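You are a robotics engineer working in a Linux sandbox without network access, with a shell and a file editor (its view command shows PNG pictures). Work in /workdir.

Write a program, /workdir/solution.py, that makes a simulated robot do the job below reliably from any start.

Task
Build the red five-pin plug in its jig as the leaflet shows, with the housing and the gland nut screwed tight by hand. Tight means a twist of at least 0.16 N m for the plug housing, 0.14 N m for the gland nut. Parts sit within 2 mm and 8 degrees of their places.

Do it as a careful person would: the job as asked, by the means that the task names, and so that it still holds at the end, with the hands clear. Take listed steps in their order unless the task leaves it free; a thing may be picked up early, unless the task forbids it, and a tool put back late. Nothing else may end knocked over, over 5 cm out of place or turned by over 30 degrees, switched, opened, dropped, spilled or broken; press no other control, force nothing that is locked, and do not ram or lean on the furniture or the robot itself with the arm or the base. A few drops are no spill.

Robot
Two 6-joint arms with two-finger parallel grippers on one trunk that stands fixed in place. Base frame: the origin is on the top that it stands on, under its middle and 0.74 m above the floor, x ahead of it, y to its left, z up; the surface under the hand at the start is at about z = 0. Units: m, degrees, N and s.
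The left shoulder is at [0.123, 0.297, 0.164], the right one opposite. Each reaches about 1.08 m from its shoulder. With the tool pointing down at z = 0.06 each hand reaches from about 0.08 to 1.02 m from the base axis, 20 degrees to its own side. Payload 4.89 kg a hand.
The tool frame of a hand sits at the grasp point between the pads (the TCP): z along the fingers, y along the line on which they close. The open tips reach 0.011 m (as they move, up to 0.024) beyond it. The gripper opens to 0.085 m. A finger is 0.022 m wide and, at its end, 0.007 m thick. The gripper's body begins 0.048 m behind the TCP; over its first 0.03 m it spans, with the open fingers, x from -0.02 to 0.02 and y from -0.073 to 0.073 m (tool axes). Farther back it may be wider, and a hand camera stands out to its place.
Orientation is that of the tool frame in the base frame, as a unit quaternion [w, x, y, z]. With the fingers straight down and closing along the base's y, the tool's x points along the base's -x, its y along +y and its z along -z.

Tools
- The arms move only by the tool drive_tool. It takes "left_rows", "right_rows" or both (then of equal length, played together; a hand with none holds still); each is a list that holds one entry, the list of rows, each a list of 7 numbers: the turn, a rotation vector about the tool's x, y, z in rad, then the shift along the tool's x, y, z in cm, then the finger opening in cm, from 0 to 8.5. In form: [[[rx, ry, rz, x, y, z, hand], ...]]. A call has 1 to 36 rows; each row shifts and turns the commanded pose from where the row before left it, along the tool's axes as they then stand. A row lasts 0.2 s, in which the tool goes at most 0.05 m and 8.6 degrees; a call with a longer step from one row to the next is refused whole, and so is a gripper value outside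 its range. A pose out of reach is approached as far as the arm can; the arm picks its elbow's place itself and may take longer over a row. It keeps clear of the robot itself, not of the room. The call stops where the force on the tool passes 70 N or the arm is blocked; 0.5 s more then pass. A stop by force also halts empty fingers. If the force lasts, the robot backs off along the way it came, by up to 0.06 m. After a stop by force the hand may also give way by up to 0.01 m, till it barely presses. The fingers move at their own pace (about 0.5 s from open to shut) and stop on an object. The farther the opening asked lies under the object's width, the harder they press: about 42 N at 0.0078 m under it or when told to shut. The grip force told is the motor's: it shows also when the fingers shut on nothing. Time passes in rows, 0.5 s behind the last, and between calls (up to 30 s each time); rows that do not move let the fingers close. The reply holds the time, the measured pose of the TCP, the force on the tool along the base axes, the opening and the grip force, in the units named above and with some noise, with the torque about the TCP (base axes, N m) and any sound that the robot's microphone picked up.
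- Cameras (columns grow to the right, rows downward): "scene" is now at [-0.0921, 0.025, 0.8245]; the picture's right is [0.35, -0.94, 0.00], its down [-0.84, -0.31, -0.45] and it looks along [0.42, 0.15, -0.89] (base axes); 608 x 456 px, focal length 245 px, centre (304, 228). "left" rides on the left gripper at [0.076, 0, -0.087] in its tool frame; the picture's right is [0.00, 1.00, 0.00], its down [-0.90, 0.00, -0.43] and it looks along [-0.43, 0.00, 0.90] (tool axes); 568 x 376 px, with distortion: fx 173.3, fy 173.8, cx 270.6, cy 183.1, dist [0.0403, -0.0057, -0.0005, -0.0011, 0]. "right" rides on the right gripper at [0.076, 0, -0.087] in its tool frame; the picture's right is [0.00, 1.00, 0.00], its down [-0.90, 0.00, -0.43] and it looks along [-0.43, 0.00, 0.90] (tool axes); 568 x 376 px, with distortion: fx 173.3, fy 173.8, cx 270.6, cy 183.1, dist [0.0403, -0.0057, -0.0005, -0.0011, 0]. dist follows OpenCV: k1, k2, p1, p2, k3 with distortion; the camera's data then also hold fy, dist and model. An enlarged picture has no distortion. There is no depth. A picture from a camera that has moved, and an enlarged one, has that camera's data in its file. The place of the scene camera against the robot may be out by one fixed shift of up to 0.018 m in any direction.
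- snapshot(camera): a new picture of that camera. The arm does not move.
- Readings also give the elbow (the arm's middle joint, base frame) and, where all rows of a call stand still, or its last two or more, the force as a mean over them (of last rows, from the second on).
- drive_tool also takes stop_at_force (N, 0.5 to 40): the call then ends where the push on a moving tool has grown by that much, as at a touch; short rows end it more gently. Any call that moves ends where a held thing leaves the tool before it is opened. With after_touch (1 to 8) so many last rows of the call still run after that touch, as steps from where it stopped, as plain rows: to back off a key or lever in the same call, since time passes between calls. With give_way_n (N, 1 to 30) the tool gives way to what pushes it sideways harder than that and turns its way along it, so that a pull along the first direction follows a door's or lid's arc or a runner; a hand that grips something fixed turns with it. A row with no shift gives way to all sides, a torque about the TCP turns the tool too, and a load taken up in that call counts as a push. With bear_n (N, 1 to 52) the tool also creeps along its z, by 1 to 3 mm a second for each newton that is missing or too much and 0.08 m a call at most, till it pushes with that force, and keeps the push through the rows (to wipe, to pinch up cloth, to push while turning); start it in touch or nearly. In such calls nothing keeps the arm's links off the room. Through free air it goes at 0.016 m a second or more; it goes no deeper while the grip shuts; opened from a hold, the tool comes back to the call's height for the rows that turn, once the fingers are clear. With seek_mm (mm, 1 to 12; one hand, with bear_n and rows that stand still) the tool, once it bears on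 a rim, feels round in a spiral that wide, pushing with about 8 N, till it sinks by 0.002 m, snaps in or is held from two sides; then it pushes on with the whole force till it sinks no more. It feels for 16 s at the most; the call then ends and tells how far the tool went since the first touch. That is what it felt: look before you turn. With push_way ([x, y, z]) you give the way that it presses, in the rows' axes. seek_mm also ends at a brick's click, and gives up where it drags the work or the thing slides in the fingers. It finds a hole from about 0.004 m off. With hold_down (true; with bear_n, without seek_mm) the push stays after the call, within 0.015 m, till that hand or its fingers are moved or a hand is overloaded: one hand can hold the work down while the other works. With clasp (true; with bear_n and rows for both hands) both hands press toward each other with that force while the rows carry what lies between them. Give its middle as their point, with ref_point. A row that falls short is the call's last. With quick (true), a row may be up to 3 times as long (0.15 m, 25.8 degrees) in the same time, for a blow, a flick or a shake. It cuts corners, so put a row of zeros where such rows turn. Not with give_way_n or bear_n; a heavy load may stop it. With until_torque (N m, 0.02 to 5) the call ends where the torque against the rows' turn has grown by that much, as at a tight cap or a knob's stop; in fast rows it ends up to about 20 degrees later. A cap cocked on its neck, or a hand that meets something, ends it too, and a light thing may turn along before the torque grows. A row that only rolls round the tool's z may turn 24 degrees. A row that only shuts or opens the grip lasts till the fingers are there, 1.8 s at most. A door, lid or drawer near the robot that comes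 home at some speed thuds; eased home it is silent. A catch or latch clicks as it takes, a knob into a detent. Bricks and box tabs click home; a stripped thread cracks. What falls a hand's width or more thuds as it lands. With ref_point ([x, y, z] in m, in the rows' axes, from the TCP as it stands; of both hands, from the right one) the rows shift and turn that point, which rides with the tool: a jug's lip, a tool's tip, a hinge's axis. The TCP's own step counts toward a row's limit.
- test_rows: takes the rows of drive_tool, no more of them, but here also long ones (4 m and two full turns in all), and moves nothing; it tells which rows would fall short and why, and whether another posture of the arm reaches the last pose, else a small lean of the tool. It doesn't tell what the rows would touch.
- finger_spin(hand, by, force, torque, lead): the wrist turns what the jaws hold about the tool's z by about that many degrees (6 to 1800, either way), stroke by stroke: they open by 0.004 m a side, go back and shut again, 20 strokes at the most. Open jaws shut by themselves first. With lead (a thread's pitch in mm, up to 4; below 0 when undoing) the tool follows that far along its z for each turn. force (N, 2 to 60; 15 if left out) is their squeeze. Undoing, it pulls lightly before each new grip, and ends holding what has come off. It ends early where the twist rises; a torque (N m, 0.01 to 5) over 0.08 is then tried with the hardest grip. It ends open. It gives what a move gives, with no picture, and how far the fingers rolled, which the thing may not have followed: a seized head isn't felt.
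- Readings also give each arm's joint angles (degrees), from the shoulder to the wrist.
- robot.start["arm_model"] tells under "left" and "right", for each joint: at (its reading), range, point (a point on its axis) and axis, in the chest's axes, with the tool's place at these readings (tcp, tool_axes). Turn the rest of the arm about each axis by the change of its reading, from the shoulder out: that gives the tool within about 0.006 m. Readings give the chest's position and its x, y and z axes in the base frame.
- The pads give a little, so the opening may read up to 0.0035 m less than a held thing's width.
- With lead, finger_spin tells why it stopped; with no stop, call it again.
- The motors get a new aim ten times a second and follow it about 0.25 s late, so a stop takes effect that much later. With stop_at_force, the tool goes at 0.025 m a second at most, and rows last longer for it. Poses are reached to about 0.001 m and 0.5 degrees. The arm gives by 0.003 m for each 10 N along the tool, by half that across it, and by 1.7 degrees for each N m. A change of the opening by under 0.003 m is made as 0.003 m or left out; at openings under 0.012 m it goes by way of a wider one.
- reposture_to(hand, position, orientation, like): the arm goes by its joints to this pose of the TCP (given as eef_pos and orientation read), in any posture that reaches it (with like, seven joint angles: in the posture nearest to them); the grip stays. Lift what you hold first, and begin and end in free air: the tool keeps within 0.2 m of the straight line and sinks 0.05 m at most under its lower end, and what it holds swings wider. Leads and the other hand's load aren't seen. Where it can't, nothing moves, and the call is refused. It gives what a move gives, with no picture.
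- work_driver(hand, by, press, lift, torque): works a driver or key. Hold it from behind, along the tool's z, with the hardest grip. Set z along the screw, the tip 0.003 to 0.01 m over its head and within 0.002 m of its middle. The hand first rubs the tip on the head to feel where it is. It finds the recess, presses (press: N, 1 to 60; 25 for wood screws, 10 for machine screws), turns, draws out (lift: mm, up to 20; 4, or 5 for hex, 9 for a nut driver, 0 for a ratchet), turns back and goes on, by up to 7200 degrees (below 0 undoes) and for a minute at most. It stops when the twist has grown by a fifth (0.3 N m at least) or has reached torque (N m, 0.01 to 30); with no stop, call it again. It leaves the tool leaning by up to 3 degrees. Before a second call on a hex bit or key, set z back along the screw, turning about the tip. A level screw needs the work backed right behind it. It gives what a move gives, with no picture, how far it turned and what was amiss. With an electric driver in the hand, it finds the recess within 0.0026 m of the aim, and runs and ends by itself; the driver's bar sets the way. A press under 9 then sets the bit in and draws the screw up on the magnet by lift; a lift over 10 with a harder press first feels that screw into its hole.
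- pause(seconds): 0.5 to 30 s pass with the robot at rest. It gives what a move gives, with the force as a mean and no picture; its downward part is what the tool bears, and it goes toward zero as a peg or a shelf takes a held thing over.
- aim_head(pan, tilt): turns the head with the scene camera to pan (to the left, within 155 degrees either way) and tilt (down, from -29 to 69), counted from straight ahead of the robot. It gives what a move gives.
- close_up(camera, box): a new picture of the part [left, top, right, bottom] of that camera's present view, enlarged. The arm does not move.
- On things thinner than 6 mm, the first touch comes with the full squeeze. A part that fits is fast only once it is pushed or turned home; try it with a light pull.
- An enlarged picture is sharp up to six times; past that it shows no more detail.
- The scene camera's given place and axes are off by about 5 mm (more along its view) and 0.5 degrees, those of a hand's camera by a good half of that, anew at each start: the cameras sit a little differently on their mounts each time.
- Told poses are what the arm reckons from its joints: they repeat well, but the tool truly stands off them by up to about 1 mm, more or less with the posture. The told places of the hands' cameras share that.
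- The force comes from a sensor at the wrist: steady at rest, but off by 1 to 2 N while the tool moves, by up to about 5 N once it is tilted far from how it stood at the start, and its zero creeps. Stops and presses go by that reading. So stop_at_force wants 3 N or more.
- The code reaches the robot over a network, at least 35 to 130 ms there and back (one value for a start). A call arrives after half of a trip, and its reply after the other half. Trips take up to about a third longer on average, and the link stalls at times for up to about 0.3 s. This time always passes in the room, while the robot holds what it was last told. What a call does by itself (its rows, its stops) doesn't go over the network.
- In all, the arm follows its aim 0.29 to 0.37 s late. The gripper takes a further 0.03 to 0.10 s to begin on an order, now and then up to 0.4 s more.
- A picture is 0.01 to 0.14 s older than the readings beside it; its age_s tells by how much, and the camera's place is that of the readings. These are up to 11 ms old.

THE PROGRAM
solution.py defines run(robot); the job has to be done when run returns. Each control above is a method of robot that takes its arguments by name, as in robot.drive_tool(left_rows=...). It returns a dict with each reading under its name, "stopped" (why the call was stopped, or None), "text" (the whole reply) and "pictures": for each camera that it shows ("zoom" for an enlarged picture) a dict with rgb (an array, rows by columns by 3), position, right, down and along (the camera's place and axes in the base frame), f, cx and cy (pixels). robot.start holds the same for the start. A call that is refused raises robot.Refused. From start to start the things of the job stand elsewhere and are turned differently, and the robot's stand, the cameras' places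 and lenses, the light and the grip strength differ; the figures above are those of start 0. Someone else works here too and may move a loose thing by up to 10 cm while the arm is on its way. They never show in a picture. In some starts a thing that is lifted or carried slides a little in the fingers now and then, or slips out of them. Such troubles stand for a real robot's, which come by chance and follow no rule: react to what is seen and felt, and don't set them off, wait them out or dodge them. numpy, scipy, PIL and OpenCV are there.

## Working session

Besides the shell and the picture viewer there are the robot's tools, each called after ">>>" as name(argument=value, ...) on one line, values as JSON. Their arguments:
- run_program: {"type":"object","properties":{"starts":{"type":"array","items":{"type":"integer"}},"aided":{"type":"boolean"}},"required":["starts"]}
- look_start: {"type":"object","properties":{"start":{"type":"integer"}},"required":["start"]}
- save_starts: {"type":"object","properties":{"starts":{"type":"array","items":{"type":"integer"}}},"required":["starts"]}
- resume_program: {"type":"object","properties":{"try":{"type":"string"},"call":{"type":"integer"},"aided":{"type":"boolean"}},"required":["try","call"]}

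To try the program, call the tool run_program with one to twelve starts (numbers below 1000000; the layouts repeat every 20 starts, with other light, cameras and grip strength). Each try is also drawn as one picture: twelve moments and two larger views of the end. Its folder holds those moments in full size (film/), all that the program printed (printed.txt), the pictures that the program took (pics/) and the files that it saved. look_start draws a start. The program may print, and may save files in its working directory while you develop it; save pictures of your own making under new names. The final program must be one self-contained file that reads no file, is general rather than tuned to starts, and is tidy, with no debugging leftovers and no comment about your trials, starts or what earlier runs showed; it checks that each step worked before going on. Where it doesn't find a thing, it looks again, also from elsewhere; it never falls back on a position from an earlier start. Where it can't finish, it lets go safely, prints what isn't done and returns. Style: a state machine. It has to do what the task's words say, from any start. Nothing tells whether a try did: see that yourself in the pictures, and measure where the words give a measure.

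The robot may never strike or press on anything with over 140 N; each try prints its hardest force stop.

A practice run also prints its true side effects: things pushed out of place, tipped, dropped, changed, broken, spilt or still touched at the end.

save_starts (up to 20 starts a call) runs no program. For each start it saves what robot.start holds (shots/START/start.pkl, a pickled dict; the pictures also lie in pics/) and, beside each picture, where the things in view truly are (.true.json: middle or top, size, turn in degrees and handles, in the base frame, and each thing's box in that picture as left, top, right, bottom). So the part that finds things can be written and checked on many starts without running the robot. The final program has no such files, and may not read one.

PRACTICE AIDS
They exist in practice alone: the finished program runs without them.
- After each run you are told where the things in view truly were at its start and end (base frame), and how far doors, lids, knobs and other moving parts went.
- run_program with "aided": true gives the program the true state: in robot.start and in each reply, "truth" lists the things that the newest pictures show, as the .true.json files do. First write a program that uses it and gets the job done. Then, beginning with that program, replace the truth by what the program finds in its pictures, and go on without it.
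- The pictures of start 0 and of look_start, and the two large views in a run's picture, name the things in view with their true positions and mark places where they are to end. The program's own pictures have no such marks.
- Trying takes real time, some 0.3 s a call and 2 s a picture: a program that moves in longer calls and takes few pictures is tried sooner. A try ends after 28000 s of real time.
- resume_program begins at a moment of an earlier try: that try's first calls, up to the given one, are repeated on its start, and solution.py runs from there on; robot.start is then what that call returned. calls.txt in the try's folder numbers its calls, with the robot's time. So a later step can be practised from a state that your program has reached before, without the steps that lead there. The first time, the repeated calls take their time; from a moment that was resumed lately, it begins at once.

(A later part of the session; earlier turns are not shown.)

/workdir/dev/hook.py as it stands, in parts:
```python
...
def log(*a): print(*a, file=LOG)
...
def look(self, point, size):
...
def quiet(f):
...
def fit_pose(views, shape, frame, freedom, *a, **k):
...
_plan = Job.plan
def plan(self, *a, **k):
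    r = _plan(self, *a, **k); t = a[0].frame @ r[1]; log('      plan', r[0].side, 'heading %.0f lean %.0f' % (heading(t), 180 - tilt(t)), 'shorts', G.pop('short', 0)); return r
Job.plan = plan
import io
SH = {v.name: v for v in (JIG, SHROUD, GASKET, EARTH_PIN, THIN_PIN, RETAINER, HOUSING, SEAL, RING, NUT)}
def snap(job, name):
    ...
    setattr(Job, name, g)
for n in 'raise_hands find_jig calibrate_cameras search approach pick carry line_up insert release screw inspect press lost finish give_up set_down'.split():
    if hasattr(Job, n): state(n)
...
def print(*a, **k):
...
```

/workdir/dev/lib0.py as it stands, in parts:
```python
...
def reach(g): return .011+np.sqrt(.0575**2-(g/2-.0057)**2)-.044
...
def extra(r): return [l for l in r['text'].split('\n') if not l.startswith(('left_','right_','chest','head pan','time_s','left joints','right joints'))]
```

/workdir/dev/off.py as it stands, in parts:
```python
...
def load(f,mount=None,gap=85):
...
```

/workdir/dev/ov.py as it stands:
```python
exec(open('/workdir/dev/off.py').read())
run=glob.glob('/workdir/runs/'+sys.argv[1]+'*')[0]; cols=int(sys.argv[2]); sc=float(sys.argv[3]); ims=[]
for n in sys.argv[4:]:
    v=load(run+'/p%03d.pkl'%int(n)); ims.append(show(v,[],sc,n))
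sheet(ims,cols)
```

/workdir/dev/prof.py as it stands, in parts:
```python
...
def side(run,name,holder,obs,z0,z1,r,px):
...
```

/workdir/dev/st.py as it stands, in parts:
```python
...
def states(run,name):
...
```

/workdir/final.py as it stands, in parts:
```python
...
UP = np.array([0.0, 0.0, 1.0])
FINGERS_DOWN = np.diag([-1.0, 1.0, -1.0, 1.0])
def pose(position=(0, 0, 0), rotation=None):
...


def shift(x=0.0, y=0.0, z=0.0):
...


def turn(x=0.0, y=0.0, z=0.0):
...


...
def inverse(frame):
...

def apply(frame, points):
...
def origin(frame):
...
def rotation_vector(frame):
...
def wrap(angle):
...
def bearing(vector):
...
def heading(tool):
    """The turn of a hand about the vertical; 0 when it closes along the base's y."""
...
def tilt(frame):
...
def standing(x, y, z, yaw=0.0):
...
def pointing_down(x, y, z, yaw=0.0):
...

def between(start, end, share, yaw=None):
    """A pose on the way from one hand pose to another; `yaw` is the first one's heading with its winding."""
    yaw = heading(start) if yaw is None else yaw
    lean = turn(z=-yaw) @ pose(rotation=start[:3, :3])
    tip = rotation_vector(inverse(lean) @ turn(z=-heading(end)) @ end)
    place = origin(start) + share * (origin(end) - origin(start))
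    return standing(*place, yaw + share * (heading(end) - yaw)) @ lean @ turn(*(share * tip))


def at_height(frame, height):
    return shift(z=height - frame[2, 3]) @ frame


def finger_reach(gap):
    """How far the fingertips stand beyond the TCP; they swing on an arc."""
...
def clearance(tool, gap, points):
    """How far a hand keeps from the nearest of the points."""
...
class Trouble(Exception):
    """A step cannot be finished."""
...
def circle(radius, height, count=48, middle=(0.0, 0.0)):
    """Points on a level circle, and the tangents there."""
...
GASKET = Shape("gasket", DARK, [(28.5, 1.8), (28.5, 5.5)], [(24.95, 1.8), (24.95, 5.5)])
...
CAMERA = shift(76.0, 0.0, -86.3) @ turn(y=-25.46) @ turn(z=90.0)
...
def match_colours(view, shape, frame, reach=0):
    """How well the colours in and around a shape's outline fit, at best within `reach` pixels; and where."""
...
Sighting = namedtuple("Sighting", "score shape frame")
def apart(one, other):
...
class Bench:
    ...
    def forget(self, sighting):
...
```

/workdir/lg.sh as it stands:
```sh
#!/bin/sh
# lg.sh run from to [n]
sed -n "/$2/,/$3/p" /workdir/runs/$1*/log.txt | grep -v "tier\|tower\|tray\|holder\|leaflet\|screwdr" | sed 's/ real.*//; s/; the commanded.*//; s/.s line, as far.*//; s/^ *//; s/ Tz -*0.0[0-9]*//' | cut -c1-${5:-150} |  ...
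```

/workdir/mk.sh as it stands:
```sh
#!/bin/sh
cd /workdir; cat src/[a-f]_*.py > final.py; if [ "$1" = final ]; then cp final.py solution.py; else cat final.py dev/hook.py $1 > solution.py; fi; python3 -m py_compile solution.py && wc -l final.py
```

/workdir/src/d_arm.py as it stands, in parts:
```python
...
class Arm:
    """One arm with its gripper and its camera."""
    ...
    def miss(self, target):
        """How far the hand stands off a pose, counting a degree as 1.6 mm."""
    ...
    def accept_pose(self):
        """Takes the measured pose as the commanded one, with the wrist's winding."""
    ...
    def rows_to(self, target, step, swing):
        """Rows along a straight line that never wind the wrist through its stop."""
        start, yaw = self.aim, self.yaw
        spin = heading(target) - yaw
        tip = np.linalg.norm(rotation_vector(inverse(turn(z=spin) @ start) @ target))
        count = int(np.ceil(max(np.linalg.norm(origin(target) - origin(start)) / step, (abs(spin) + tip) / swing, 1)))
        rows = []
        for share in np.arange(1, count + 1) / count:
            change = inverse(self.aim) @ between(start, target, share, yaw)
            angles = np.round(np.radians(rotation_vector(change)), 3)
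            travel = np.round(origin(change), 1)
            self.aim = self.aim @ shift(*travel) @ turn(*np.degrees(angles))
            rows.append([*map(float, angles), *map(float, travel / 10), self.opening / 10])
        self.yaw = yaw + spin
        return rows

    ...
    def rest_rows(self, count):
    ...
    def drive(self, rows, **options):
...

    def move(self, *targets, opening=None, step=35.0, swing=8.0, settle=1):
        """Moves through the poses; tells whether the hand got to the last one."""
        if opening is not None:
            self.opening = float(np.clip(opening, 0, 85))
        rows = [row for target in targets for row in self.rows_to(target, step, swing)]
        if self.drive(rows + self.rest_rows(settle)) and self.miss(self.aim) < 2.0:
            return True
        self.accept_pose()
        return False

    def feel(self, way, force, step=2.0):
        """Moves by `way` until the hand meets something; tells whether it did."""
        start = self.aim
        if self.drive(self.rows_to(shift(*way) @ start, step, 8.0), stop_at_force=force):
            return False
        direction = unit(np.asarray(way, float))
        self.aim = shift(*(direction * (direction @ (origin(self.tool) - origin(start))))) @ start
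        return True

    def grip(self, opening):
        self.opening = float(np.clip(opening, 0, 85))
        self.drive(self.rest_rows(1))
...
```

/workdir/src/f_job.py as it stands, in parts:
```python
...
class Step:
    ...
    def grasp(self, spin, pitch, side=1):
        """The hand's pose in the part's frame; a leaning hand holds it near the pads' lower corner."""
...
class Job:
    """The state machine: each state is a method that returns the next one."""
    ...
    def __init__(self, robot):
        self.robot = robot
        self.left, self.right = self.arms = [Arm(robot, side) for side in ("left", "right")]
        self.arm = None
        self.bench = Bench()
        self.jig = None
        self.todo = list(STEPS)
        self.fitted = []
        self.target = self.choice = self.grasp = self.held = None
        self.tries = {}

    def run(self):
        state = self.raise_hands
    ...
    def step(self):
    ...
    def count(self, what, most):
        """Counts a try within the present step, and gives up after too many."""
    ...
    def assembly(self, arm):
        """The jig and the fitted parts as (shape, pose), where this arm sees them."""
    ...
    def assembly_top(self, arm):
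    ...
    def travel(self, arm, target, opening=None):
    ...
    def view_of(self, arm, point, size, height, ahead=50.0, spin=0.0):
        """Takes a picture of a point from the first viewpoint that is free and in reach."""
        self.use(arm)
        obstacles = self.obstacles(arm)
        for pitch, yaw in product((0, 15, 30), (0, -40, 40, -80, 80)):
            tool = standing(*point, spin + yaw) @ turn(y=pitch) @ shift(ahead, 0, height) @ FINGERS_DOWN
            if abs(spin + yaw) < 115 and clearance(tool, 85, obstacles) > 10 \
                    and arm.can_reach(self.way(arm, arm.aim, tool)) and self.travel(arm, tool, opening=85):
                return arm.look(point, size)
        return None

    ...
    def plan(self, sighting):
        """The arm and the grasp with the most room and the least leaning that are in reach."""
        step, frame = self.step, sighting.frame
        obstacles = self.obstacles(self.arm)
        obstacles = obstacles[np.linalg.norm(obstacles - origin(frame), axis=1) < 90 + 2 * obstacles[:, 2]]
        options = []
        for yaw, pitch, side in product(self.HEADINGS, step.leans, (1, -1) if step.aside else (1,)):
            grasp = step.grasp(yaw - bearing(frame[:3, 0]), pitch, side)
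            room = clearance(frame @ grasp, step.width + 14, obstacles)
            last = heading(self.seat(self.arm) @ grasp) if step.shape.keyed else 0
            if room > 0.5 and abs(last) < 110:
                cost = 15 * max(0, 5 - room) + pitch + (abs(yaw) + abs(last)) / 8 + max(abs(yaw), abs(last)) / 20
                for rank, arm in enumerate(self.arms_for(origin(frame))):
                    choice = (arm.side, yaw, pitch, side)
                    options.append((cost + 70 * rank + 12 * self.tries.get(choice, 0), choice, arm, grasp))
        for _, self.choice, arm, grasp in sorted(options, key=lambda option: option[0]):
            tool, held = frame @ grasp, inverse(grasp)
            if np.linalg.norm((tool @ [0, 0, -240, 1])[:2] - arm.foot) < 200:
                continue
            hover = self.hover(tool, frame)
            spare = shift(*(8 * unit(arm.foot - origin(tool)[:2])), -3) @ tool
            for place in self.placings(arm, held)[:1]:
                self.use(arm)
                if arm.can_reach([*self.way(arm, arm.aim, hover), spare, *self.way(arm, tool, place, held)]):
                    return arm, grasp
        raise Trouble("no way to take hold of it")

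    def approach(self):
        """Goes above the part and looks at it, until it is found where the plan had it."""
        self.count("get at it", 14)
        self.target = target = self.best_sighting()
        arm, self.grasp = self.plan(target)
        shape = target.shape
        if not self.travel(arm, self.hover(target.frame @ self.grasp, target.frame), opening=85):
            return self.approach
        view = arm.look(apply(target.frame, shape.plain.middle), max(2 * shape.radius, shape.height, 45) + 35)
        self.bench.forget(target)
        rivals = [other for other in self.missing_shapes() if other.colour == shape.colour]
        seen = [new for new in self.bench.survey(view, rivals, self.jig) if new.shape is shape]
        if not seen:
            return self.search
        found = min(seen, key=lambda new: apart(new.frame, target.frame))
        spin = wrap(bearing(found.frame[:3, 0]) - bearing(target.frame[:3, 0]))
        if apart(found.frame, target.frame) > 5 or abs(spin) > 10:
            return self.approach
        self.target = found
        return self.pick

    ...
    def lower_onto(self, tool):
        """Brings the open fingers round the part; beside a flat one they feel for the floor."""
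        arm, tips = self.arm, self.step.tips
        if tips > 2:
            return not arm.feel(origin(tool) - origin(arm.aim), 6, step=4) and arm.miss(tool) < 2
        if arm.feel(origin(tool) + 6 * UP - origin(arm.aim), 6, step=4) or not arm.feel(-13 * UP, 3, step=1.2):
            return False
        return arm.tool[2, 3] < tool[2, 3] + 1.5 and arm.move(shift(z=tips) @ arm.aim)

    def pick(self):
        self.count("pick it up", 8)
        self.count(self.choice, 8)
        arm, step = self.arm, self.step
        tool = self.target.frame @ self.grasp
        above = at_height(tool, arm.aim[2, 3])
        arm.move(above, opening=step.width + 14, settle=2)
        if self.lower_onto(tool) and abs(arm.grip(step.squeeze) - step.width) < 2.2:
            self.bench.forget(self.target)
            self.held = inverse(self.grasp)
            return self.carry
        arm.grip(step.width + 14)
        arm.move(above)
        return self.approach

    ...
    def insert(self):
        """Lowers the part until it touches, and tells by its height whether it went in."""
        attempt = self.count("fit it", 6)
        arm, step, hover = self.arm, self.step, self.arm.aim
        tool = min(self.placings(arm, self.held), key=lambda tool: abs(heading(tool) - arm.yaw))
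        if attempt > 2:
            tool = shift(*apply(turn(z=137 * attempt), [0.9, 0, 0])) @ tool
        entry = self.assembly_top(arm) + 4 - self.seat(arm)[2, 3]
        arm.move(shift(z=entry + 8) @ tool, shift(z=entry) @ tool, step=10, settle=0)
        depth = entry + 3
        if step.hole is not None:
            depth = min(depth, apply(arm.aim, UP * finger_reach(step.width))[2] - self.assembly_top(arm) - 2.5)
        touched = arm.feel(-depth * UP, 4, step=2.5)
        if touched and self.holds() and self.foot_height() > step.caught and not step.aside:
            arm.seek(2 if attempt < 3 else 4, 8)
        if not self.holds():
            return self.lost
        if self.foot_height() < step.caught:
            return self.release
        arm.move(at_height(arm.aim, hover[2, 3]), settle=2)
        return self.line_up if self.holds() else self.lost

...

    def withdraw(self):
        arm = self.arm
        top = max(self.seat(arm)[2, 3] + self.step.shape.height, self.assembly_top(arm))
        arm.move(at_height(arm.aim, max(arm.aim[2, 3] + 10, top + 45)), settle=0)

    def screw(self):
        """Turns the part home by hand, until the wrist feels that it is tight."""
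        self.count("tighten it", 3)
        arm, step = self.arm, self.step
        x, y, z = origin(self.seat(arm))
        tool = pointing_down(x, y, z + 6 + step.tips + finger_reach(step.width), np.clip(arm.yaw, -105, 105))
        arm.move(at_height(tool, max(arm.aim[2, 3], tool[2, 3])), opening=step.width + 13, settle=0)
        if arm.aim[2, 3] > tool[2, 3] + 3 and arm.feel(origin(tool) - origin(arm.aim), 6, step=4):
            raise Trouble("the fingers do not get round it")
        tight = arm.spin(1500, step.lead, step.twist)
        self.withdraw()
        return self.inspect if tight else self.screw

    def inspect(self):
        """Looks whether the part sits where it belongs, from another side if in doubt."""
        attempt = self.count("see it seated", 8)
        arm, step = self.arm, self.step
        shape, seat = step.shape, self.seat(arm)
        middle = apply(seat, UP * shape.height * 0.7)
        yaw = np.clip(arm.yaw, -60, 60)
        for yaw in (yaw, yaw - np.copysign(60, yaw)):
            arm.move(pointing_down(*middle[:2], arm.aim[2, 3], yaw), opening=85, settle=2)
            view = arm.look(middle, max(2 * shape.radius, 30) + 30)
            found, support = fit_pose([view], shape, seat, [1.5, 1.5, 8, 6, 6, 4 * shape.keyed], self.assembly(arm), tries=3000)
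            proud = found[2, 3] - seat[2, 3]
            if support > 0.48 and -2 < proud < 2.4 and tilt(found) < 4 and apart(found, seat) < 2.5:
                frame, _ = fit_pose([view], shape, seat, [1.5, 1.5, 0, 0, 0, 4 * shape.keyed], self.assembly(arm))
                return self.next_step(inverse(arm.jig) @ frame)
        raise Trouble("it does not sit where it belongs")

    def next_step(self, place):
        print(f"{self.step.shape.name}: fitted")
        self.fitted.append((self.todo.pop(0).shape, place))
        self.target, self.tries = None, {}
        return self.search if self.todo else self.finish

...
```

```bash
cd /workdir && python3 - <<'EOF'
from dev.sub import *
cut('a_','def between(','def at_height','''def between(start, end, share, spin=None):
    """A pose on the way from one hand pose to another, turning by `spin` about the vertical."""
    yaw = heading(start)
    spin = heading(end) - yaw if spin is None else spin
    lean = turn(z=-yaw) @ pose(rotation=start[:3, :3])
    tip = rotation_vector(inverse(lean) @ turn(z=-heading(end)) @ end)
    place = origin(start) + share * (origin(end) - origin(start))
    return standing(*place, yaw + share * spin) @ lean @ turn(*(share * tip))


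''')
sub('d_','''        start, yaw = self.aim, self.yaw
        spin = heading(target) - yaw
''','''        start, spin = self.aim, heading(target) - self.yaw
        spin = wrap(spin) if abs(wrap(spin)) < 3 else spin
''')
sub('d_','between(start, target, share, yaw)','between(start, target, share, spin)')
sub('d_','self.yaw = yaw + spin','self.yaw += spin')
cut('d_','    def move(self','    def feel(','''    def move(self, *targets, opening=None, step=35.0, swing=8.0, settle=1):
        """Moves through the poses; tells whether the hand got to the last one."""
        if opening is not None:
            self.opening = float(np.clip(opening, 0, 85))
        rows = [row for target in targets for row in self.rows_to(target, step, swing)]
        if not self.drive(rows + self.rest_rows(settle)) or self.miss(self.aim) > 5:
            self.accept_pose()
            return False
        self.aim = between(self.aim, self.tool, 0.6, wrap(heading(self.tool) - heading(self.aim)))
        return True

    def move_exactly(self, target, **options):
        """Moves to a pose, and corrects what it misses by."""
        for _ in range(3):
            if not self.move(target, **options):
                return False
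            if self.miss(target) < 0.8:
                break
        return True

''')
sub('f_','''            tool = standing(*point, spin + yaw) @ turn(y=pitch) @ shift(ahead, 0, height) @ FINGERS_DOWN
            if abs(spin + yaw) < 115 and clearance(tool, 85, obstacles) > 10 \\
''','''            tool = standing(*point, spin + yaw) @ turn(y=pitch) @ shift(ahead, 0, height) @ FINGERS_DOWN
            beyond_shoulder = np.linalg.norm(origin(tool @ CAMERA)[:2] - arm.foot) > 215
            if abs(spin + yaw) < 115 and beyond_shoulder and clearance(tool, 85, obstacles) > 10 \\
''')
sub('f_','for pitch, yaw in product((0, 15, 30), (0, -40, 40, -80, 80)):','for yaw, pitch in product((0, -40, 40, -80, 80), (0, 15, 30, 45)):')
sub('f_','''                    return arm, grasp
        raise Trouble("no way to take hold of it")
''','''                    return grasp
        return None
''')
sub('f_','''        arm, self.grasp = self.plan(target)
        shape = target.shape
''','''        self.grasp = self.plan(target)
        if self.grasp is None:
            self.bench.forget(target)
            return self.search
        arm, shape = self.arm, target.shape
''')
sub('f_','"""The arm and the grasp with the most room and the least leaning that are in reach."""','"""Chooses the arm, and returns the grasp in reach that has the most room and leans least."""')
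sub('f_','arm.miss(tool) < 2','arm.miss(tool) < 3')
sub('f_','arm.move(above, opening=step.width + 14, settle=2)','arm.move_exactly(above, opening=step.width + 14, settle=2)')
sub('f_','''        arm.move(shift(z=entry + 8) @ tool, shift(z=entry) @ tool, step=10, settle=0)
''','''        arm.move(shift(z=entry + 8) @ tool, step=10, settle=0)
        arm.move_exactly(shift(z=entry) @ tool, step=10, settle=0)
''')
sub('f_','''        tight = arm.spin(1500, step.lead, step.twist)
        self.withdraw()
''','''        tight = arm.spin(1500, step.lead, step.twist) or arm.spin(400, step.lead, step.twist)
        self.withdraw()
''')
sub('f_','''        raise Trouble("it does not sit where it belongs")
''','''        self.target = Sighting(support, shape, fit_pose([view], shape, shift(z=5) @ seat, [3, 3, 7, 18, 18, 4 * shape.keyed],
                                                        self.assembly(arm), tries=6000)[0])
        return self.press

    def press(self):
        """Presses a part that stands proud down at its rim, with one finger on its high side."""
        attempt = self.count("press it home", 3)
        arm, shape, frame = self.arm, self.step.shape, self.target.frame
        seat = self.seat(arm)
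        yaw = wrap(2 * (bearing(frame[:3, 2]) + 90 * attempt)) / 2
        for inset in (6.5, 2.0):
            opening = max(2 * (shape.radius - inset), 0)
            tool = pointing_down(*origin(seat)[:2], seat[2, 3] + shape.height + finger_reach(opening), yaw)
            above = at_height(tool, max(tool[2, 3], self.assembly_top(arm) + finger_reach(opening)) + 10)
            arm.move(at_height(above, arm.aim[2, 3]), opening=opening)
            arm.move_exactly(above)
            arm.feel(origin(tool) - UP - origin(arm.aim), 5, step=2.5)
            arm.move(above, settle=0)
        self.withdraw()
        return self.inspect
''')
s=open('dev/hook.py').read()
s=s.replace("r = _plan(self, *a, **k); t = a[0].frame @ r[1]; log('      plan', r[0].side,","r = _plan(self, *a, **k)\n    if r is None: log('      plan none lean X'); return r\n    t = a[0].frame @ r; log('      plan', self.arm.side,")
s=s.replace("import io\n","""_move = Arm.move
def move(self, *t, **k):
    r = _move(self, *t, **k); e = inverse(t[-1]) @ self.tool
    log('      miss', origin(self.tool) - origin(t[-1]), '%.1f deg' % np.linalg.norm(rotation_vector(e)), '' if r else 'FAILED'); return r
Arm.move = move
""")
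open('dev/hook.py','w').write(s)
EOF
sed -i 's/tier\\|tower/miss .*deg $\\|tier\\|tower/' lg.sh; cat > r.sh <<'EOF'
#!/bin/sh
# r.sh RUN CALL [state] [extra.py]: build for resume
cd /workdir; st=None; [ -n "$3" ] && [ "$3" != - ] && st="'$3'"
printf "RESUME = ('/workdir/runs/$1/s%03d.pkl', $st)\n" $2 > dev/_r.py; ./mk.sh "dev/_r.py $4"
EOF
chmod +x r.sh; cat > dev/stop1.py <<'EOF'
_ns = Job.next_step
def _stop(self, p): _ns(self, p); return None
Job.next_step = _stop
EOF
./r.sh 022_start28 89 - dev/stop1.py; sed -n 88,91p runs/022_start28/calls.txt | cut -c1-100
```

```text
1250 final.py
88 149.5 s drive_tool
89 150.5 s drive_tool
90 151.9 s drive_tool
91 152.0 s close_up
```

>>> resume_program(try="022_start28", call=89, aided=true)

```text
start 28: the program ran to its end; ended at 151 s after 0 calls; force stops 0; side effects: none; picture: runs/023_start28/film.png
truly, at the start (base frame, m): plug shroud middle [0.331, 0.216, 0.031], turned -62.0 degrees; pin retainer middle [0.282, -0.194, 0.01], turned -74.0 degrees; gasket middle [0.257, 0.178, 0.007], turned -62.0 degrees; cable seal middle [0.301, -0.256, 0.013], turned -74.0 degrees; clamp ring middle [0.315, -0.306, 0.01], turned -74.0 degrees; plug housing middle [0.29, 0.291, 0.036], turned -62.0 degrees; gland nut middle [0.216, 0.255, 0.017], turned -62.0 degrees; five-pin plug leaflet middle [0.602, 0.079, 0.133], turned -92.0 degrees; gland tray middle [0.298, -0.247, 0.007], turned -74.0 degrees; scorched tier middle [0.38, -0.54, 0.021], turned -90.0 degrees; housing tray middle [0.274, 0.235, 0.007], turned -62.0 degrees; tower lid middle [0.275, -0.54, 0.007], turned -90.0 degrees
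truly, at the end (base frame, m): plug shroud middle [0.298, 0.0, 0.039], turned -90.0 degrees; pin retainer middle [0.282, -0.194, 0.01], turned -74.0 degrees; gasket middle [0.3, -0.001, 0.06], turned -62.0 degrees; cable seal middle [0.301, -0.256, 0.013], turned -74.0 degrees; clamp ring middle [0.315, -0.306, 0.01], turned -74.0 degrees; thick earth pin middle [0.153, -0.051, 0.038], turned -93.0 degrees; thin pin middle [0.156, 0.009, 0.038], turned -93.0 degrees; thin pin middle [0.155, -0.021, 0.038], turned -93.0 degrees; thin pin middle [0.151, -0.081, 0.038], turned -93.0 degrees; thin pin middle [0.15, -0.111, 0.038], turned -93.0 degrees; plug housing middle [0.29, 0.291, 0.036], turned -62.0 degrees; gland nut middle [0.216, 0.255, 0.017], turned -62.0 degrees; pin holder middle [0.153, -0.051, 0.014], turned -93.0 degrees; housing tray middle [0.274, 0.235, 0.007], turned -62.0 degrees; gland tray middle [0.298, -0.247, 0.007], turned -74.0 degrees; five-pin plug leaflet middle [0.602, 0.079, 0.133], turned -92.0 degrees
t in ('robot', 'bench')}, {k: v for k, v in vars(job.bench).items() if k != 'cells'}, arms, G['pic']))
    ~~~~~~~~~~~~~~~~~~~~~~~~~~~~~~~~~~~~~~~~^^^^^^^^^^^^^^^^^^^^^^^^^^^^^^^^^^^^^^^^^^^^^^^^^^^^^^^^^^^^^^^^^^^^^^^^^^^^^^^^^^^^^^^^^^^^^^^^^^^^^^^^^^^^^^^^^^^^^^^^^^^^^^^^^^^^^^^^^^^^^^^^^^^^^^^^^
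_pickle.PicklingError: Can't pickle <class '<run_path>.Job'>: import of module '<run_path>' failed

real 183 s, pictures 22
```

```bash
cd /workdir && cut -c1-150 runs/023*/log.txt | grep -v "tier\|tower\|tray\|holder\|leaflet" | head -60
```

```text
INSPECT [gasket] #89 real 183 cpu 1
Traceback (most recent call last):
  File "solution.py", line 1362, in run
    try: job.run()
         ~~~~~~~^^
  File "solution.py", line 858, in run
    state = state()
  File "solution.py", line 1347, in g
    log('%s [%s] #%d real %.0f cpu %.0f' % (name.upper(), self.todo[0].shape.name if self.todo else '', G['n'], time.time() - T0, time.process_time())
                                                                                                                                                      
  File "solution.py", line 1331, in snap
    P(open('s%03d.pkl' % G['n'], 'wb')).dump((name, {k: v for k, v in vars(job).items() if k not in ('robot', 'bench')}, {k: v for k, v in vars(job.be
    ~~~~~~~~~~~~~~~~~~~~~~~~~~~~~~~~~~~~~~~~^^^^^^^^^^^^^^^^^^^^^^^^^^^^^^^^^^^^^^^^^^^^^^^^^^^^^^^^^^^^^^^^^^^^^^^^^^^^^^^^^^^^^^^^^^^^^^^^^^^^^^^^^^
_pickle.PicklingError: Can't pickle <class '<run_path>.Job'>: import of module '<run_path>' failed
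```

```bash
cd /workdir && sed -i "s/if k not in ('robot', 'bench')}/if k not in ('robot', 'bench', 'raise_hands')}/" dev/hook.py && ./r.sh 022_start28 89 - dev/stop1.py
```

```text
1250 final.py
```

>>> resume_program(try="022_start28", call=89, aided=true)

```text
start 28: the program ran to its end; ended at 217 s after 45 calls; force stops 0; side effects: none; picture: runs/024_start28/film.png
truly, at the start (base frame, m): plug shroud middle [0.331, 0.216, 0.031], turned -62.0 degrees; pin retainer middle [0.282, -0.194, 0.01], turned -74.0 degrees; gasket middle [0.257, 0.178, 0.007], turned -62.0 degrees; cable seal middle [0.301, -0.256, 0.013], turned -74.0 degrees; clamp ring middle [0.315, -0.306, 0.01], turned -74.0 degrees; plug housing middle [0.29, 0.291, 0.036], turned -62.0 degrees; gland nut middle [0.216, 0.255, 0.017], turned -62.0 degrees; five-pin plug leaflet middle [0.602, 0.079, 0.133], turned -92.0 degrees; gland tray middle [0.298, -0.247, 0.007], turned -74.0 degrees; scorched tier middle [0.38, -0.54, 0.021], turned -90.0 degrees; housing tray middle [0.274, 0.235, 0.007], turned -62.0 degrees; tower lid middle [0.275, -0.54, 0.007], turned -90.0 degrees
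truly, at the end (base frame, m): plug shroud middle [0.316, -0.078, 0.032], turned 134.0 degrees; pin retainer middle [0.282, -0.194, 0.01], turned -74.0 degrees; gasket middle [0.317, -0.07, 0.01], turned 102.0 degrees; cable seal middle [0.301, -0.256, 0.013], turned -74.0 degrees; clamp ring middle [0.315, -0.306, 0.01], turned -74.0 degrees; thick earth pin middle [0.153, -0.051, 0.038], turned -93.0 degrees; thin pin middle [0.156, 0.009, 0.038], turned -93.0 degrees; thin pin middle [0.155, -0.021, 0.038], turned -93.0 degrees; thin pin middle [0.151, -0.081, 0.038], turned -93.0 degrees; thin pin middle [0.15, -0.111, 0.038], turned -93.0 degrees; plug housing middle [0.29, 0.291, 0.036], turned -62.0 degrees; gland nut middle [0.216, 0.255, 0.017], turned -62.0 degrees; pin holder middle [0.153, -0.051, 0.014], turned -93.0 degrees; housing tray middle [0.274, 0.235, 0.007], turned -62.0 degrees; gland tray middle [0.298, -0.247, 0.007], turned -74.0 degrees; five-pin plug leaflet middle [0.602, 0.079, 0.133], turned -92.0 degrees
Stopped: too many tries to press it home. Not done: gasket, earth pin, thin pin, thin pin, thin pin, thin pin, retainer, housing, cable seal, clamp ring, gland nut.
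real 94 s, pictures 30
```

```bash
cd /workdir && cut -c1-150 runs/024*/log.txt | grep -v "tier\|tower\|tray\|holder\|leaflet\|TRUE [ptc]\|TRUE gl" | head -60
```

```text
INSPECT [gasket] #89 real 0 cpu 1
   #90 152s drive l [300.1  -1.  110.1] gap 85.1 F [0.1, 0.8, 0.1] Tz 0.0  
      miss [-0.3 -0.6 -0. ] 0.3 deg 
   picture p023 at [300.4  -0.4  52.9]
      TRUE gasket [300.  -1.  60.] yaw -62.0 tilt 16 [0.05, 0.071]
      fit gasket [1.5, 1.5, 8, 6, 6, 0] moved [ 0.1 -0.4  2.9] -> [300.5  -0.9  52. ] yaw -179.5 tilt 6.8 support 0.50
   #92 155s drive l [300.2  -1.  109.9] gap 85.1 F [-0.5, -0.1, 0.3] Tz -0.01  
      miss [-0.2 -0.6 -0.2] 0.3 deg 
   picture p024 at [300.4  -0.4  52.9]
      fit gasket [1.5, 1.5, 8, 6, 6, 0] moved [-0.3 -0.8  4. ] -> [300.1  -1.3  53. ] yaw -179.7 tilt 4.3 support 0.43
      fit gasket [3, 3, 7, 18, 18, 0] moved [ 1.5 -1.7 -3.4] -> [301.9  -2.1  50.7] yaw -179.7 tilt 2.0 support 0.50
PRESS [gasket] #93 real 9 cpu 2
   #94 158s drive l [300.6  -0.  110.1] gap 44.8 F [0.3, 0.5, 0.2] Tz -0.02  
      miss [0.2 0.4 0.1] 0.3 deg 
   #95 159s drive l [300.6   0.1  97.4] gap 44.8 F [0.1, 0.0, 0.3] Tz 0.0  
      miss [0.2 0.5 0.2] 0.3 deg 
   #96 161s drive l [300.9  -0.3  90.1] gap 44.8 F [-0.3, -0.1, 0.3] Tz -0.01 stopped in row 6 (left hand): TOUCH; 's line, as far along as the tool g
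   #97 162s drive l [300.9  -0.   97.3] gap 44.8 F [0.2, 0.1, -0.4] Tz -0.01  
      miss [0.5 0.4 0.1] 0.5 deg 
   #98 163s drive l [300.   -1.   97.4] gap 52.7 F [0.0, 0.6, -0.2] Tz -0.02  
      miss [-0.4 -0.6  0.1] 0.4 deg 
   #99 165s drive l [300.2  -0.9  96.3] gap 52.7 F [0.2, 0.3, 0.1] Tz 0.0  
      miss [-0.2 -0.5  0.6] 0.4 deg 
   #100 167s drive l [299.9  -0.8  83.3] gap 53.6 F [-0.6, 0.7, 0.7] Tz -0.02 stopped in row 8 (left hand): TOUCH; 's line, as far along as the tool g
   #101 168s drive l [300.4  -0.4  95.6] gap 52.7 F [0.5, 0.1, 0.3] Tz 0.0  
      miss [ 0.   0.  -0.1] 0.4 deg 
   #102 169s drive l [300.3  -0.2 110.1] gap 52.7 F [0.2, 0.6, -0.1] Tz -0.01  
      miss [-0.1  0.2  0. ] 0.1 deg 
INSPECT [gasket] #102 real 26 cpu 2
   #103 171s drive l [300.4  -0.2 110. ] gap 84.8 F [0.1, 0.4, 0.0] Tz -0.02  
      miss [ 0.   0.2 -0.1] 0.4 deg 
   picture p025 at [300.4  -0.4  52.9]
      TRUE gasket [300.  -1.  60.] yaw -61.0 tilt 15 [0.048, 0.072]
      fit gasket [1.5, 1.5, 8, 6, 6, 0] moved [ 0.2 -0.4  6.7] -> [300.6  -0.8  55.7] yaw -179.6 tilt 6.3 support 0.39
   #105 174s drive l [300.4  -0.2 109.8] gap 84.8 F [0.0, 0.3, -0.1] Tz -0.02  
      miss [ 0.   0.2 -0.2] 0.2 deg 
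   picture p026 at [300.4  -0.4  52.9]
      fit gasket [1.5, 1.5, 8, 6, 6, 0] moved [0.4 0.2 2.8] -> [300.8  -0.2  51.8] yaw -179.6 tilt 6.7 support 0.49
      fit gasket [3, 3, 7, 18, 18, 0] moved [ 1.1  1.6 -0.3] -> [301.5   1.1  53.7] yaw 180.0 tilt 14.9 support 0.55
PRESS [gasket] #106 real 34 cpu 4
   #107 179s drive l [300.3  -0.3 109.7] gap 43.6 F [0.0, 0.0, 0.7] Tz 0.01  
      miss [-0.1  0.1 -0.2] 0.3 deg 
   #108 180s drive l [300.6  -0.4  98.1] gap 43.6 F [0.2, 0.1, 0.9] Tz 0.02  
      miss [0.2 0.  0.9] 0.3 deg 
   #109 181s drive l [300.7  -0.3  97. ] gap 43.6 F [0.4, 0.2, 0.4] Tz -0.01  
      miss [ 0.3  0.1 -0.2] 0.3 deg 
   #110 183s drive l [300.7  -0.4  88.2] gap 43.6 F [0.0, 0.3, 0.2] Tz 0.0 stopped in row 6 (left hand): TOUCH; 's line, as far along as the tool got 
   #111 184s drive l [300.4  -0.4  97.6] gap 43.6 F [0.0, 0.4, -0.3] Tz 0.0  
      miss [0.  0.  0.4] 0.3 deg 
   #112 185s drive l [300.3  -0.3  97.6] gap 53.6 F [-0.5, 0.5, -0.4] Tz 0.0  
      miss [-0.1  0.1  0.2] 0.5 deg 
   #113 186s drive l [300.7  -1.2  95.8] gap 53.6 F [0.0, -0.4, 0.2] Tz -0.01  
      miss [ 0.3 -0.8  0.1] 0.3 deg 
   #114 188s drive l [299.9  -0.3  95.9] gap 53.6 F [-0.2, 0.2, 0.2] Tz 0.0  
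      miss [-0.5  0.1  0.2] 0.2 deg 
   #115 190s drive l [299.7  -0.3  82.1] gap 56.0 F [0.0, 0.4, -0.5] Tz 0.02 stopped in row 8 (left hand): TOUCH; 's line, as far along as the tool go
   #116 191s drive l [300.1  -0.6  95.9] gap 56.0 F [-0.2, 0.3, -0.7] Tz 0.01  
      miss [-0.3 -0.2  0.2] 0.3 deg 
   #117 192s drive l [300.4  -0.4 110.1] gap 56.0 F [0.5, 0.7, -0.7] Tz -0.02  
      miss [0.2 0.1 0. ] 0.2 deg 
```

```bash
cd /workdir && python3 dev/ov.py 024 3 0.8 23 24 25 26 27 28; grep "TRUE gasket\|TRUE plug shroud" runs/024*/log.txt
```

```text
      TRUE plug shroud [298.   0.  39.] yaw -90.0 tilt 0 [0.012, 0.065]
      TRUE gasket [300.  -1.  60.] yaw -62.0 tilt 16 [0.05, 0.071]
      TRUE gasket [300.  -1.  60.] yaw -61.0 tilt 15 [0.048, 0.072]
      TRUE plug shroud [316. -78.  32.] yaw 134.0 tilt 163 [-0.005, 0.069]
      TRUE gasket [317. -70.  10.] yaw 102.0 tilt 165 [-0.002, 0.022]
```

View /workdir/v.png

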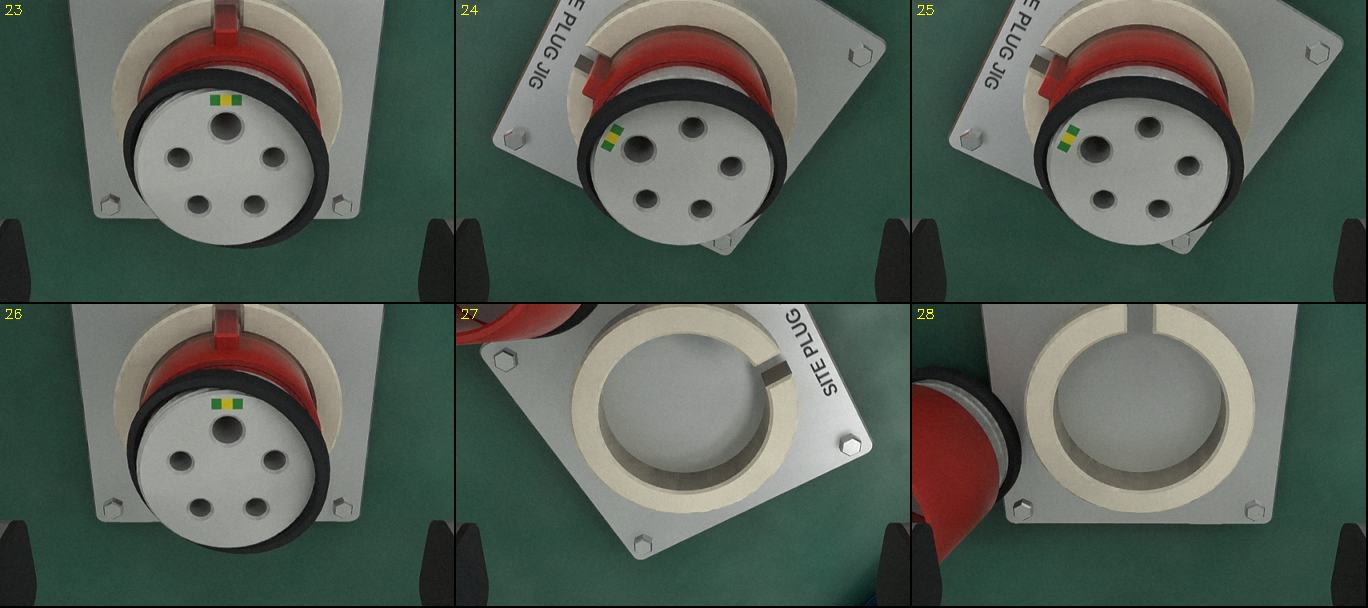

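```bash
cd /workdir && cat > dev/t14.py <<'EOF'
exec(open('/workdir/dev/st.py').read())
for run in ('022_start21','022_start28','024_start28','022_start29'):
  for job,pics in list(states(run,'INSPECT'))[:2]:
    if job.step.shape is not GASKET: continue
    for p in pics:
        v=load(p); arm=job.arm; shape,seat=job.step.shape,job.seat(arm); R=[]; t=time.time()
        for a in range(0,360,45):
            g=shift(z=7)@seat@turn(z=a)@turn(y=12)
            f,s=fit_pose([v],shape,g,[1.5,1.5,4,6,6,0],job.assembly(arm),tries=1500)
            R.append((s+match_colours(v,shape,f)[0],s,tilt(f),wrap(bearing(f[:3,2])+180),f[2,3]-seat[2,3]))
        R.sort(reverse=True); print(run,p[-8:],' | '.join('%.2f s%.2f tilt %.0f high %.0f dz %.0f'%r for r in R[:3]),'%.1fs'%(time.time()-t))
EOF
python3 dev/t14.py
```

```text
022_start21 p023.pkl 1.23 s0.64 tilt 12 high -144 dz 7 | 1.22 s0.63 tilt 12 high -145 dz 7 | 0.94 s0.54 tilt 7 high -119 dz 6 1.2s
022_start21 p024.pkl 1.31 s0.64 tilt 12 high -143 dz 7 | 1.30 s0.62 tilt 12 high -143 dz 7 | 1.04 s0.46 tilt 9 high -95 dz 7 1.0s
022_start28 p023.pkl 1.34 s0.66 tilt 15 high 117 dz 9 | 1.06 s0.56 tilt 13 high 103 dz 8 | 1.05 s0.56 tilt 13 high 104 dz 8 1.0s
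022_start28 p024.pkl 1.26 s0.64 tilt 16 high 119 dz 9 | 0.87 s0.51 tilt 11 high 113 dz 7 | 0.63 s0.45 tilt 4 high -80 dz 8 0.9s
024_start28 p023.pkl 1.33 s0.65 tilt 16 high 117 dz 9 | 1.06 s0.56 tilt 13 high 104 dz 8 | 0.83 s0.44 tilt 9 high 62 dz 6 1.0s
024_start28 p024.pkl 1.27 s0.64 tilt 15 high 119 dz 9 | 0.93 s0.54 tilt 11 high 118 dz 8 | 0.66 s0.47 tilt 3 high -75 dz 7 0.9s
024_start28 p025.pkl 1.30 s0.68 tilt 15 high 105 dz 8 | 1.27 s0.65 tilt 15 high 104 dz 8 | 0.96 s0.56 tilt 9 high 97 dz 8 1.0s
024_start28 p026.pkl 1.35 s0.65 tilt 15 high 103 dz 8 | 1.35 s0.65 tilt 15 high 103 dz 8 | 1.33 s0.64 tilt 15 high 103 dz 8 1.3s
022_start29 p023.pkl 0.99 s0.58 tilt 11 high -8 dz 1 | 0.98 s0.57 tilt 11 high -16 dz 1 | 0.98 s0.56 tilt 11 high -20 dz 1 1.0s
```

```bash
cd /workdir && python3 - <<'EOF'
from dev.sub import *
cut('f_','    def screw(self):','    def next_step','''    def get_round(self):
        """Brings the upright, open hand round the part on its thread."""
        arm, step = self.arm, self.step
        x, y, z = origin(self.seat(arm))
        tool = pointing_down(x, y, z + 6 + step.tips + finger_reach(step.width), np.clip(arm.yaw, -105, 105))
        arm.move_exactly(at_height(tool, max(arm.aim[2, 3], tool[2, 3])), opening=step.width + 13, settle=0)
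        if arm.aim[2, 3] > tool[2, 3] + 3 and arm.feel(origin(tool) - origin(arm.aim), 6, step=4):
            raise Trouble("the fingers do not get round it")

    def screw(self):
        """Turns the part home by hand, until the wrist feels that it is tight."""
        self.count("tighten it", 4)
        arm, step = self.arm, self.step
        self.get_round()
        self.tight = arm.spin(1500, step.lead, step.twist) or arm.spin(400, step.lead, step.twist)
        self.withdraw()
        return self.inspect

    def unscrew(self):
        """Takes a part that went tight too soon off its thread, to start it anew."""
        self.count("start its thread", 2)
        arm, step = self.arm, self.step
        self.get_round()
        self.held = inverse(step.grasp(0, 0))
        arm.spin(-1200, -step.lead, 3 * step.twist)
        arm.grip(step.squeeze)
        self.tight = False
        return self.carry

    def find_on_seat(self, view):
        """How the present part lies on its seat, level or cocked: its pose and the share of its edges found."""
        shape, seat, assembly = self.step.shape, self.seat(self.arm), self.assembly(self.arm)
        fits = [fit_pose([view], shape, seat, [1.5, 1.5, 8, 6, 6, 4 * shape.keyed], assembly, tries=3000)]
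        if isinstance(shape, Pin):
            return fits[0]
        for x, y, _ in circle(12, 0, 8)[0]:
            fits.append(fit_pose([view], shape, shift(z=7) @ seat @ turn(x, y), [1.5, 1.5, 4, 6, 6, 4 * shape.keyed], assembly))
        return max(fits, key=lambda fit: fit[1] + 0.5 * match_colours(view, shape, fit[0])[0] + 0.05 * (fit is fits[0]))

    def inspect(self):
        """Looks whether the part sits where it belongs, from a second side if in doubt."""
        self.count("see it seated", 10)
        arm, step = self.arm, self.step
        shape, seat = step.shape, self.seat(arm)
        middle = apply(seat, UP * shape.height * 0.7)
        yaw, self.target = np.clip(arm.yaw, -60, 60), Sighting(0, shape, seat)
        for yaw in (yaw, yaw - np.copysign(60, yaw)):
            self.travel(arm, pointing_down(*middle[:2], self.top_with_part() + 45, yaw), opening=85)
            view = arm.look(middle, max(2 * shape.radius, 30) + 30)
            frame, support = self.find_on_seat(view)
            seated = -2 < frame[2, 3] - seat[2, 3] < 2.4 and tilt(frame) < 4 and apart(frame, seat) < 2.5
            if support > 0.48 and seated and (self.tight or not step.lead):
                frame, _ = fit_pose([view], shape, seat, [1.5, 1.5, 0, 0, 0, 4 * shape.keyed], self.assembly(arm))
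                return self.next_step(inverse(arm.jig) @ frame)
            if support > max(0.48, self.target.score) and frame[2, 3] > seat[2, 3] - 2:
                self.target = Sighting(support, shape, frame)
        if not self.target.score:
            return self.search
        if step.lead:
            return self.unscrew if self.tight else self.screw
        return self.press

    def press(self):
        """Presses the high side of a part down with one finger of the open hand, first on top, then at its rim."""
        self.count("press it home", 4)
        arm, shape, opening = self.arm, self.step.shape, 70.0
        seat, high = self.seat(arm), bearing(-self.target.frame[:3, 2])
        outward = apply(turn(z=high), [1, 0, 0])
        for inset in (7.0, 2.5):
            tip = origin(seat) + (shape.radius - inset - opening / 2) * outward + shape.height * UP
            tool = pointing_down(*tip + finger_reach(opening) * UP, wrap(2 * high - 180) / 2)
            above = at_height(tool, self.top_with_part() + finger_reach(opening) + 10)
            arm.move(at_height(above, arm.aim[2, 3]), opening=opening)
            arm.move_exactly(above)
            arm.feel(origin(tool) - UP - origin(arm.aim), 5, step=2.5)
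            arm.move(shift(*3 * outward + UP) @ arm.aim, shift(*3 * outward) @ above)
        return self.inspect

''')
cut('f_','    def withdraw(self):','    def get_round','''    def top_with_part(self):
        return max(self.seat(self.arm)[2, 3] + self.step.shape.height, self.assembly_top(self.arm))

    def withdraw(self):
        arm = self.arm
        arm.move(at_height(arm.aim, max(arm.aim[2, 3] + 10, self.top_with_part() + 45)), settle=0)

''')
sub('f_','''        self.target, self.tries = None, {}
''','''        self.target, self.tight, self.tries = None, False, {}
''')
sub('f_','''        self.tries = {}

''','''        self.tight = False
        self.tries = {}

''')
s=open('dev/hook.py').read()
s=s.replace("inspect press lost","inspect press unscrew lost").replace("SH = {","Job.DEFAULTS = dict(tight=False, choice=None)\n_fos = quiet(Job.find_on_seat)\ndef fos(self, v):\n    f, s = _fos(self, v); log('      on seat', origin(f) - origin(self.seat(self.arm)), 'tilt %.1f high %.0f support %.2f' % (tilt(f), bearing(-f[:3, 2]), s)); return f, s\nJob.find_on_seat = fos\nSH = {")
open('dev/hook.py','w').write(s)
EOF
cat > dev/t15.py <<'EOF'
exec(open('/workdir/dev/st.py').read())
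for run in sys.argv[1:]:
  out=[]
  for job,pics in states(run,'INSPECT'):
    v=load(pics[0]); seat=job.seat(job.arm); f,s=job.find_on_seat(v)
    a='%s %.2f %.1f %.0f'%(job.step.shape.name[:4],s,f[2,3]-seat[2,3],tilt(f))
    job.fitted.append((job.step.shape,inverse(job.arm.jig)@seat)); job.todo.pop(0)
    if job.todo:
        seat=job.seat(job.arm); f,s=job.find_on_seat(v); 
        if s>.45: a+=' (absent %s %.2f %.1f %.0f)'%(job.step.shape.name[:4],s,f[2,3]-seat[2,3],tilt(f))
    out.append(a)
  print(run,' | '.join(out))
EOF
python3 dev/t15.py 022_start20 022_start21 022_start24 022_start25 022_start26 022_start27 022_start28 022_start29; ./r.sh 022_start28 89 - dev/stop1.py
```

```text
022_start20 shro 0.65 0.2 1 | gask 0.70 0.1 0 | eart 0.89 0.6 0 | thin 0.92 1.1 0 | thin 0.94 1.2 0 | thin 0.93 0.9 0 | thin 0.93 1.0 0 (absent reta 0.49 -2.8 0) | reta 0.74 0.4 1 | hous 0.62 0.7 0 | cabl 0.71 -0.2 0 (absent clam 0.45 -8.0 3) | clam 0.75 1.1 0 | glan 0.74 0.3 1
022_start21 shro 0.63 0.6 0 | gask 0.63 7.2 12
022_start24 shro 0.64 0.5 1 | gask 0.69 0.4 0 | eart 0.85 0.8 0 | thin 0.87 1.6 0 | thin 0.89 1.5 0 | thin 0.88 1.2 0 | thin 0.88 1.0 0 (absent reta 0.47 -0.8 1) | reta 0.66 0.5 1 | hous 0.63 1.0 0 | cabl 0.65 0.1 0 (absent clam 0.54 -6.5 6) | clam 0.73 1.2 0 | glan 0.72 0.6 1
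022_start25 shro 0.63 0.7 1 | gask 0.57 -0.2 6 | eart 0.86 1.0 0 | thin 0.91 1.5 0 | thin 0.91 1.4 0 | thin 0.92 1.4 0 | thin 0.92 1.3 0 | reta 0.71 0.9 0 | hous 0.61 1.1 0 | cabl 0.67 0.3 0 (absent clam 0.64 -6.8 7) | clam 0.75 1.5 0 | glan 0.71 0.4 1
022_start26 shro 0.66 0.0 0 | gask 0.68 0.2 0 | eart 0.82 0.8 0 | thin 0.86 1.3 0 | thin 0.85 1.5 0 | thin 0.85 1.1 0 | thin 0.88 1.5 0 | reta 0.61 0.6 0 | hous 0.66 0.9 0 | cabl 0.60 0.3 1 (absent clam 0.51 -8.4 3) | clam 0.73 1.2 1 | glan 0.71 0.1 0
022_start27 shro 0.66 0.2 0 | gask 0.68 0.4 0 | eart 0.84 0.8 0 | thin 0.87 1.1 0 | thin 0.89 1.1 0 | thin 0.88 1.4 0 | thin 0.87 1.1 0 | reta 0.64 0.8 1 | hous 0.65 0.9 0 | cabl 0.62 0.2 0 | clam 0.72 1.2 0 | glan 0.76 0.1 0
022_start28 shro 0.65 0.1 1 | gask 0.66 8.7 15
022_start29 shro 0.67 0.2 0 | gask 0.69 0.2 0 | eart 0.85 1.2 0 | thin 0.88 1.7 0 | thin 0.89 1.8 0 | thin 0.87 1.4 0 | thin 0.89 1.2 0 | reta 0.65 1.0 1 | hous 0.67 0.5 0 | cabl 0.66 0.2 0 (absent clam 0.53 -6.7 8) | clam 0.75 1.3 2 | glan 0.73 0.0 0
1282 final.py
```

>>> resume_program(try="022_start28", call=89, aided=true)

```text
start 28: the program ran to its end; ended at 175 s after 15 calls; force stops 0; side effects: none; picture: runs/025_start28/film.png
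truly, at the start (base frame, m): plug shroud middle [0.331, 0.216, 0.031], turned -62.0 degrees; pin retainer middle [0.282, -0.194, 0.01], turned -74.0 degrees; gasket middle [0.257, 0.178, 0.007], turned -62.0 degrees; cable seal middle [0.301, -0.256, 0.013], turned -74.0 degrees; clamp ring middle [0.315, -0.306, 0.01], turned -74.0 degrees; plug housing middle [0.29, 0.291, 0.036], turned -62.0 degrees; gland nut middle [0.216, 0.255, 0.017], turned -62.0 degrees; five-pin plug leaflet middle [0.602, 0.079, 0.133], turned -92.0 degrees; gland tray middle [0.298, -0.247, 0.007], turned -74.0 degrees; scorched tier middle [0.38, -0.54, 0.021], turned -90.0 degrees; housing tray middle [0.274, 0.235, 0.007], turned -62.0 degrees; tower lid middle [0.275, -0.54, 0.007], turned -90.0 degrees
truly, at the end (base frame, m): plug shroud middle [0.298, 0.0, 0.039], turned -89.0 degrees; pin retainer middle [0.282, -0.194, 0.01], turned -74.0 degrees; gasket middle [0.3, 0.0, 0.052], turned -60.0 degrees; cable seal middle [0.301, -0.256, 0.013], turned -74.0 degrees; clamp ring middle [0.315, -0.306, 0.01], turned -74.0 degrees; thick earth pin middle [0.153, -0.051, 0.038], turned -93.0 degrees; thin pin middle [0.156, 0.009, 0.038], turned -93.0 degrees; thin pin middle [0.155, -0.021, 0.038], turned -93.0 degrees; thin pin middle [0.151, -0.081, 0.038], turned -93.0 degrees; thin pin middle [0.15, -0.111, 0.038], turned -93.0 degrees; plug housing middle [0.29, 0.291, 0.036], turned -62.0 degrees; gland nut middle [0.216, 0.255, 0.017], turned -62.0 degrees; pin holder middle [0.153, -0.051, 0.014], turned -93.0 degrees; housing tray middle [0.274, 0.235, 0.007], turned -62.0 degrees; gland tray middle [0.298, -0.247, 0.007], turned -74.0 degrees; five-pin plug leaflet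 middle [0.602, 0.079, 0.133], turned -92.0 degrees
real 38 s, pictures 25
```

```bash
cd /workdir && ./lg.sh 025 INSPECT zzz 60 130 | grep -v "TRUE [ptc]\|TRUE gl"
```

```text
INSPECT [gasket] #89
#90 152s drive l [300.1  -1.1 110. ] gap 85.1 F [0.2, 0.1, 0.1]  
picture p023 at [300.4  -0.4  52.9]
TRUE gasket [300.  -1.  60.] yaw -62.0 tilt 16 [0.05, 0.071]
on seat [-0.5 -0.1  8.6] tilt 15.5 high 117 support 0.65
#92 158s drive l [300.3  -0.6 109.9] gap 85.1 F [-0.2, 0.1, 0.5]  
picture p024 at [300.4  -0.4  52.9]
on seat [-0.4  0.   8.8] tilt 15.5 high 119 support 0.64
PRESS [gasket] #93
#94 162s drive l [307.3 -11.8 109.9] gap 70.0 F [-0.2, 0.2, 0.0]  
#95 163s drive l [306.3 -12.7  91.7] gap 70.0 F [0.1, 0.4, 0.0]  
#96 165s drive l [306.3 -12.8  86.7] gap 70.0 F [0.1, 0.1, 0.4] stopped in row 5 (left hand): TOUCH; 
#97 166s drive l [305.2 -10.   91.8] gap 70.0 F [0.0, 0.2, -0.2]  
#98 168s drive l [303.9  -8.   91.5] gap 70.0 F [-0.1, 0.3, 0.4]  
#99 169s drive l [305.   -9.1  91.7] gap 70.0 F [0.2, 0.2, 0.7]  
#100 170s drive l [304.8  -7.9  91.7] gap 70.0 F [0.2, -0.3, -0.1]  
#101 173s drive l [304.3  -9.   71.2] gap 70.4 F [0.1, -0.4, 2.9]  
#102 174s drive l [302.7  -5.4  91.7] gap 70.0 F [0.3, 0.2, -0.6]  
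INSPECT [gasket] #102
#103 175s drive l [300.3  -1.1 109.9] gap 85.1 F [0.4, 0.1, -0.2]  
picture p025 at [300.4  -0.4  52.9]
TRUE gasket [300.   0.  52.] yaw -60.0 tilt 0 [0.049, 0.055]
on seat [-0.5  0.4  0.2] tilt 0.5 high -118 support 0.66
fit gasket [1.5, 1.5, 0, 0, 0, 0] moved [-0.4  0.5  0. ] -> [300.    0.   49.1] yaw -179.7 tilt 0.0 support 0.65
>> gasket: fitted
```

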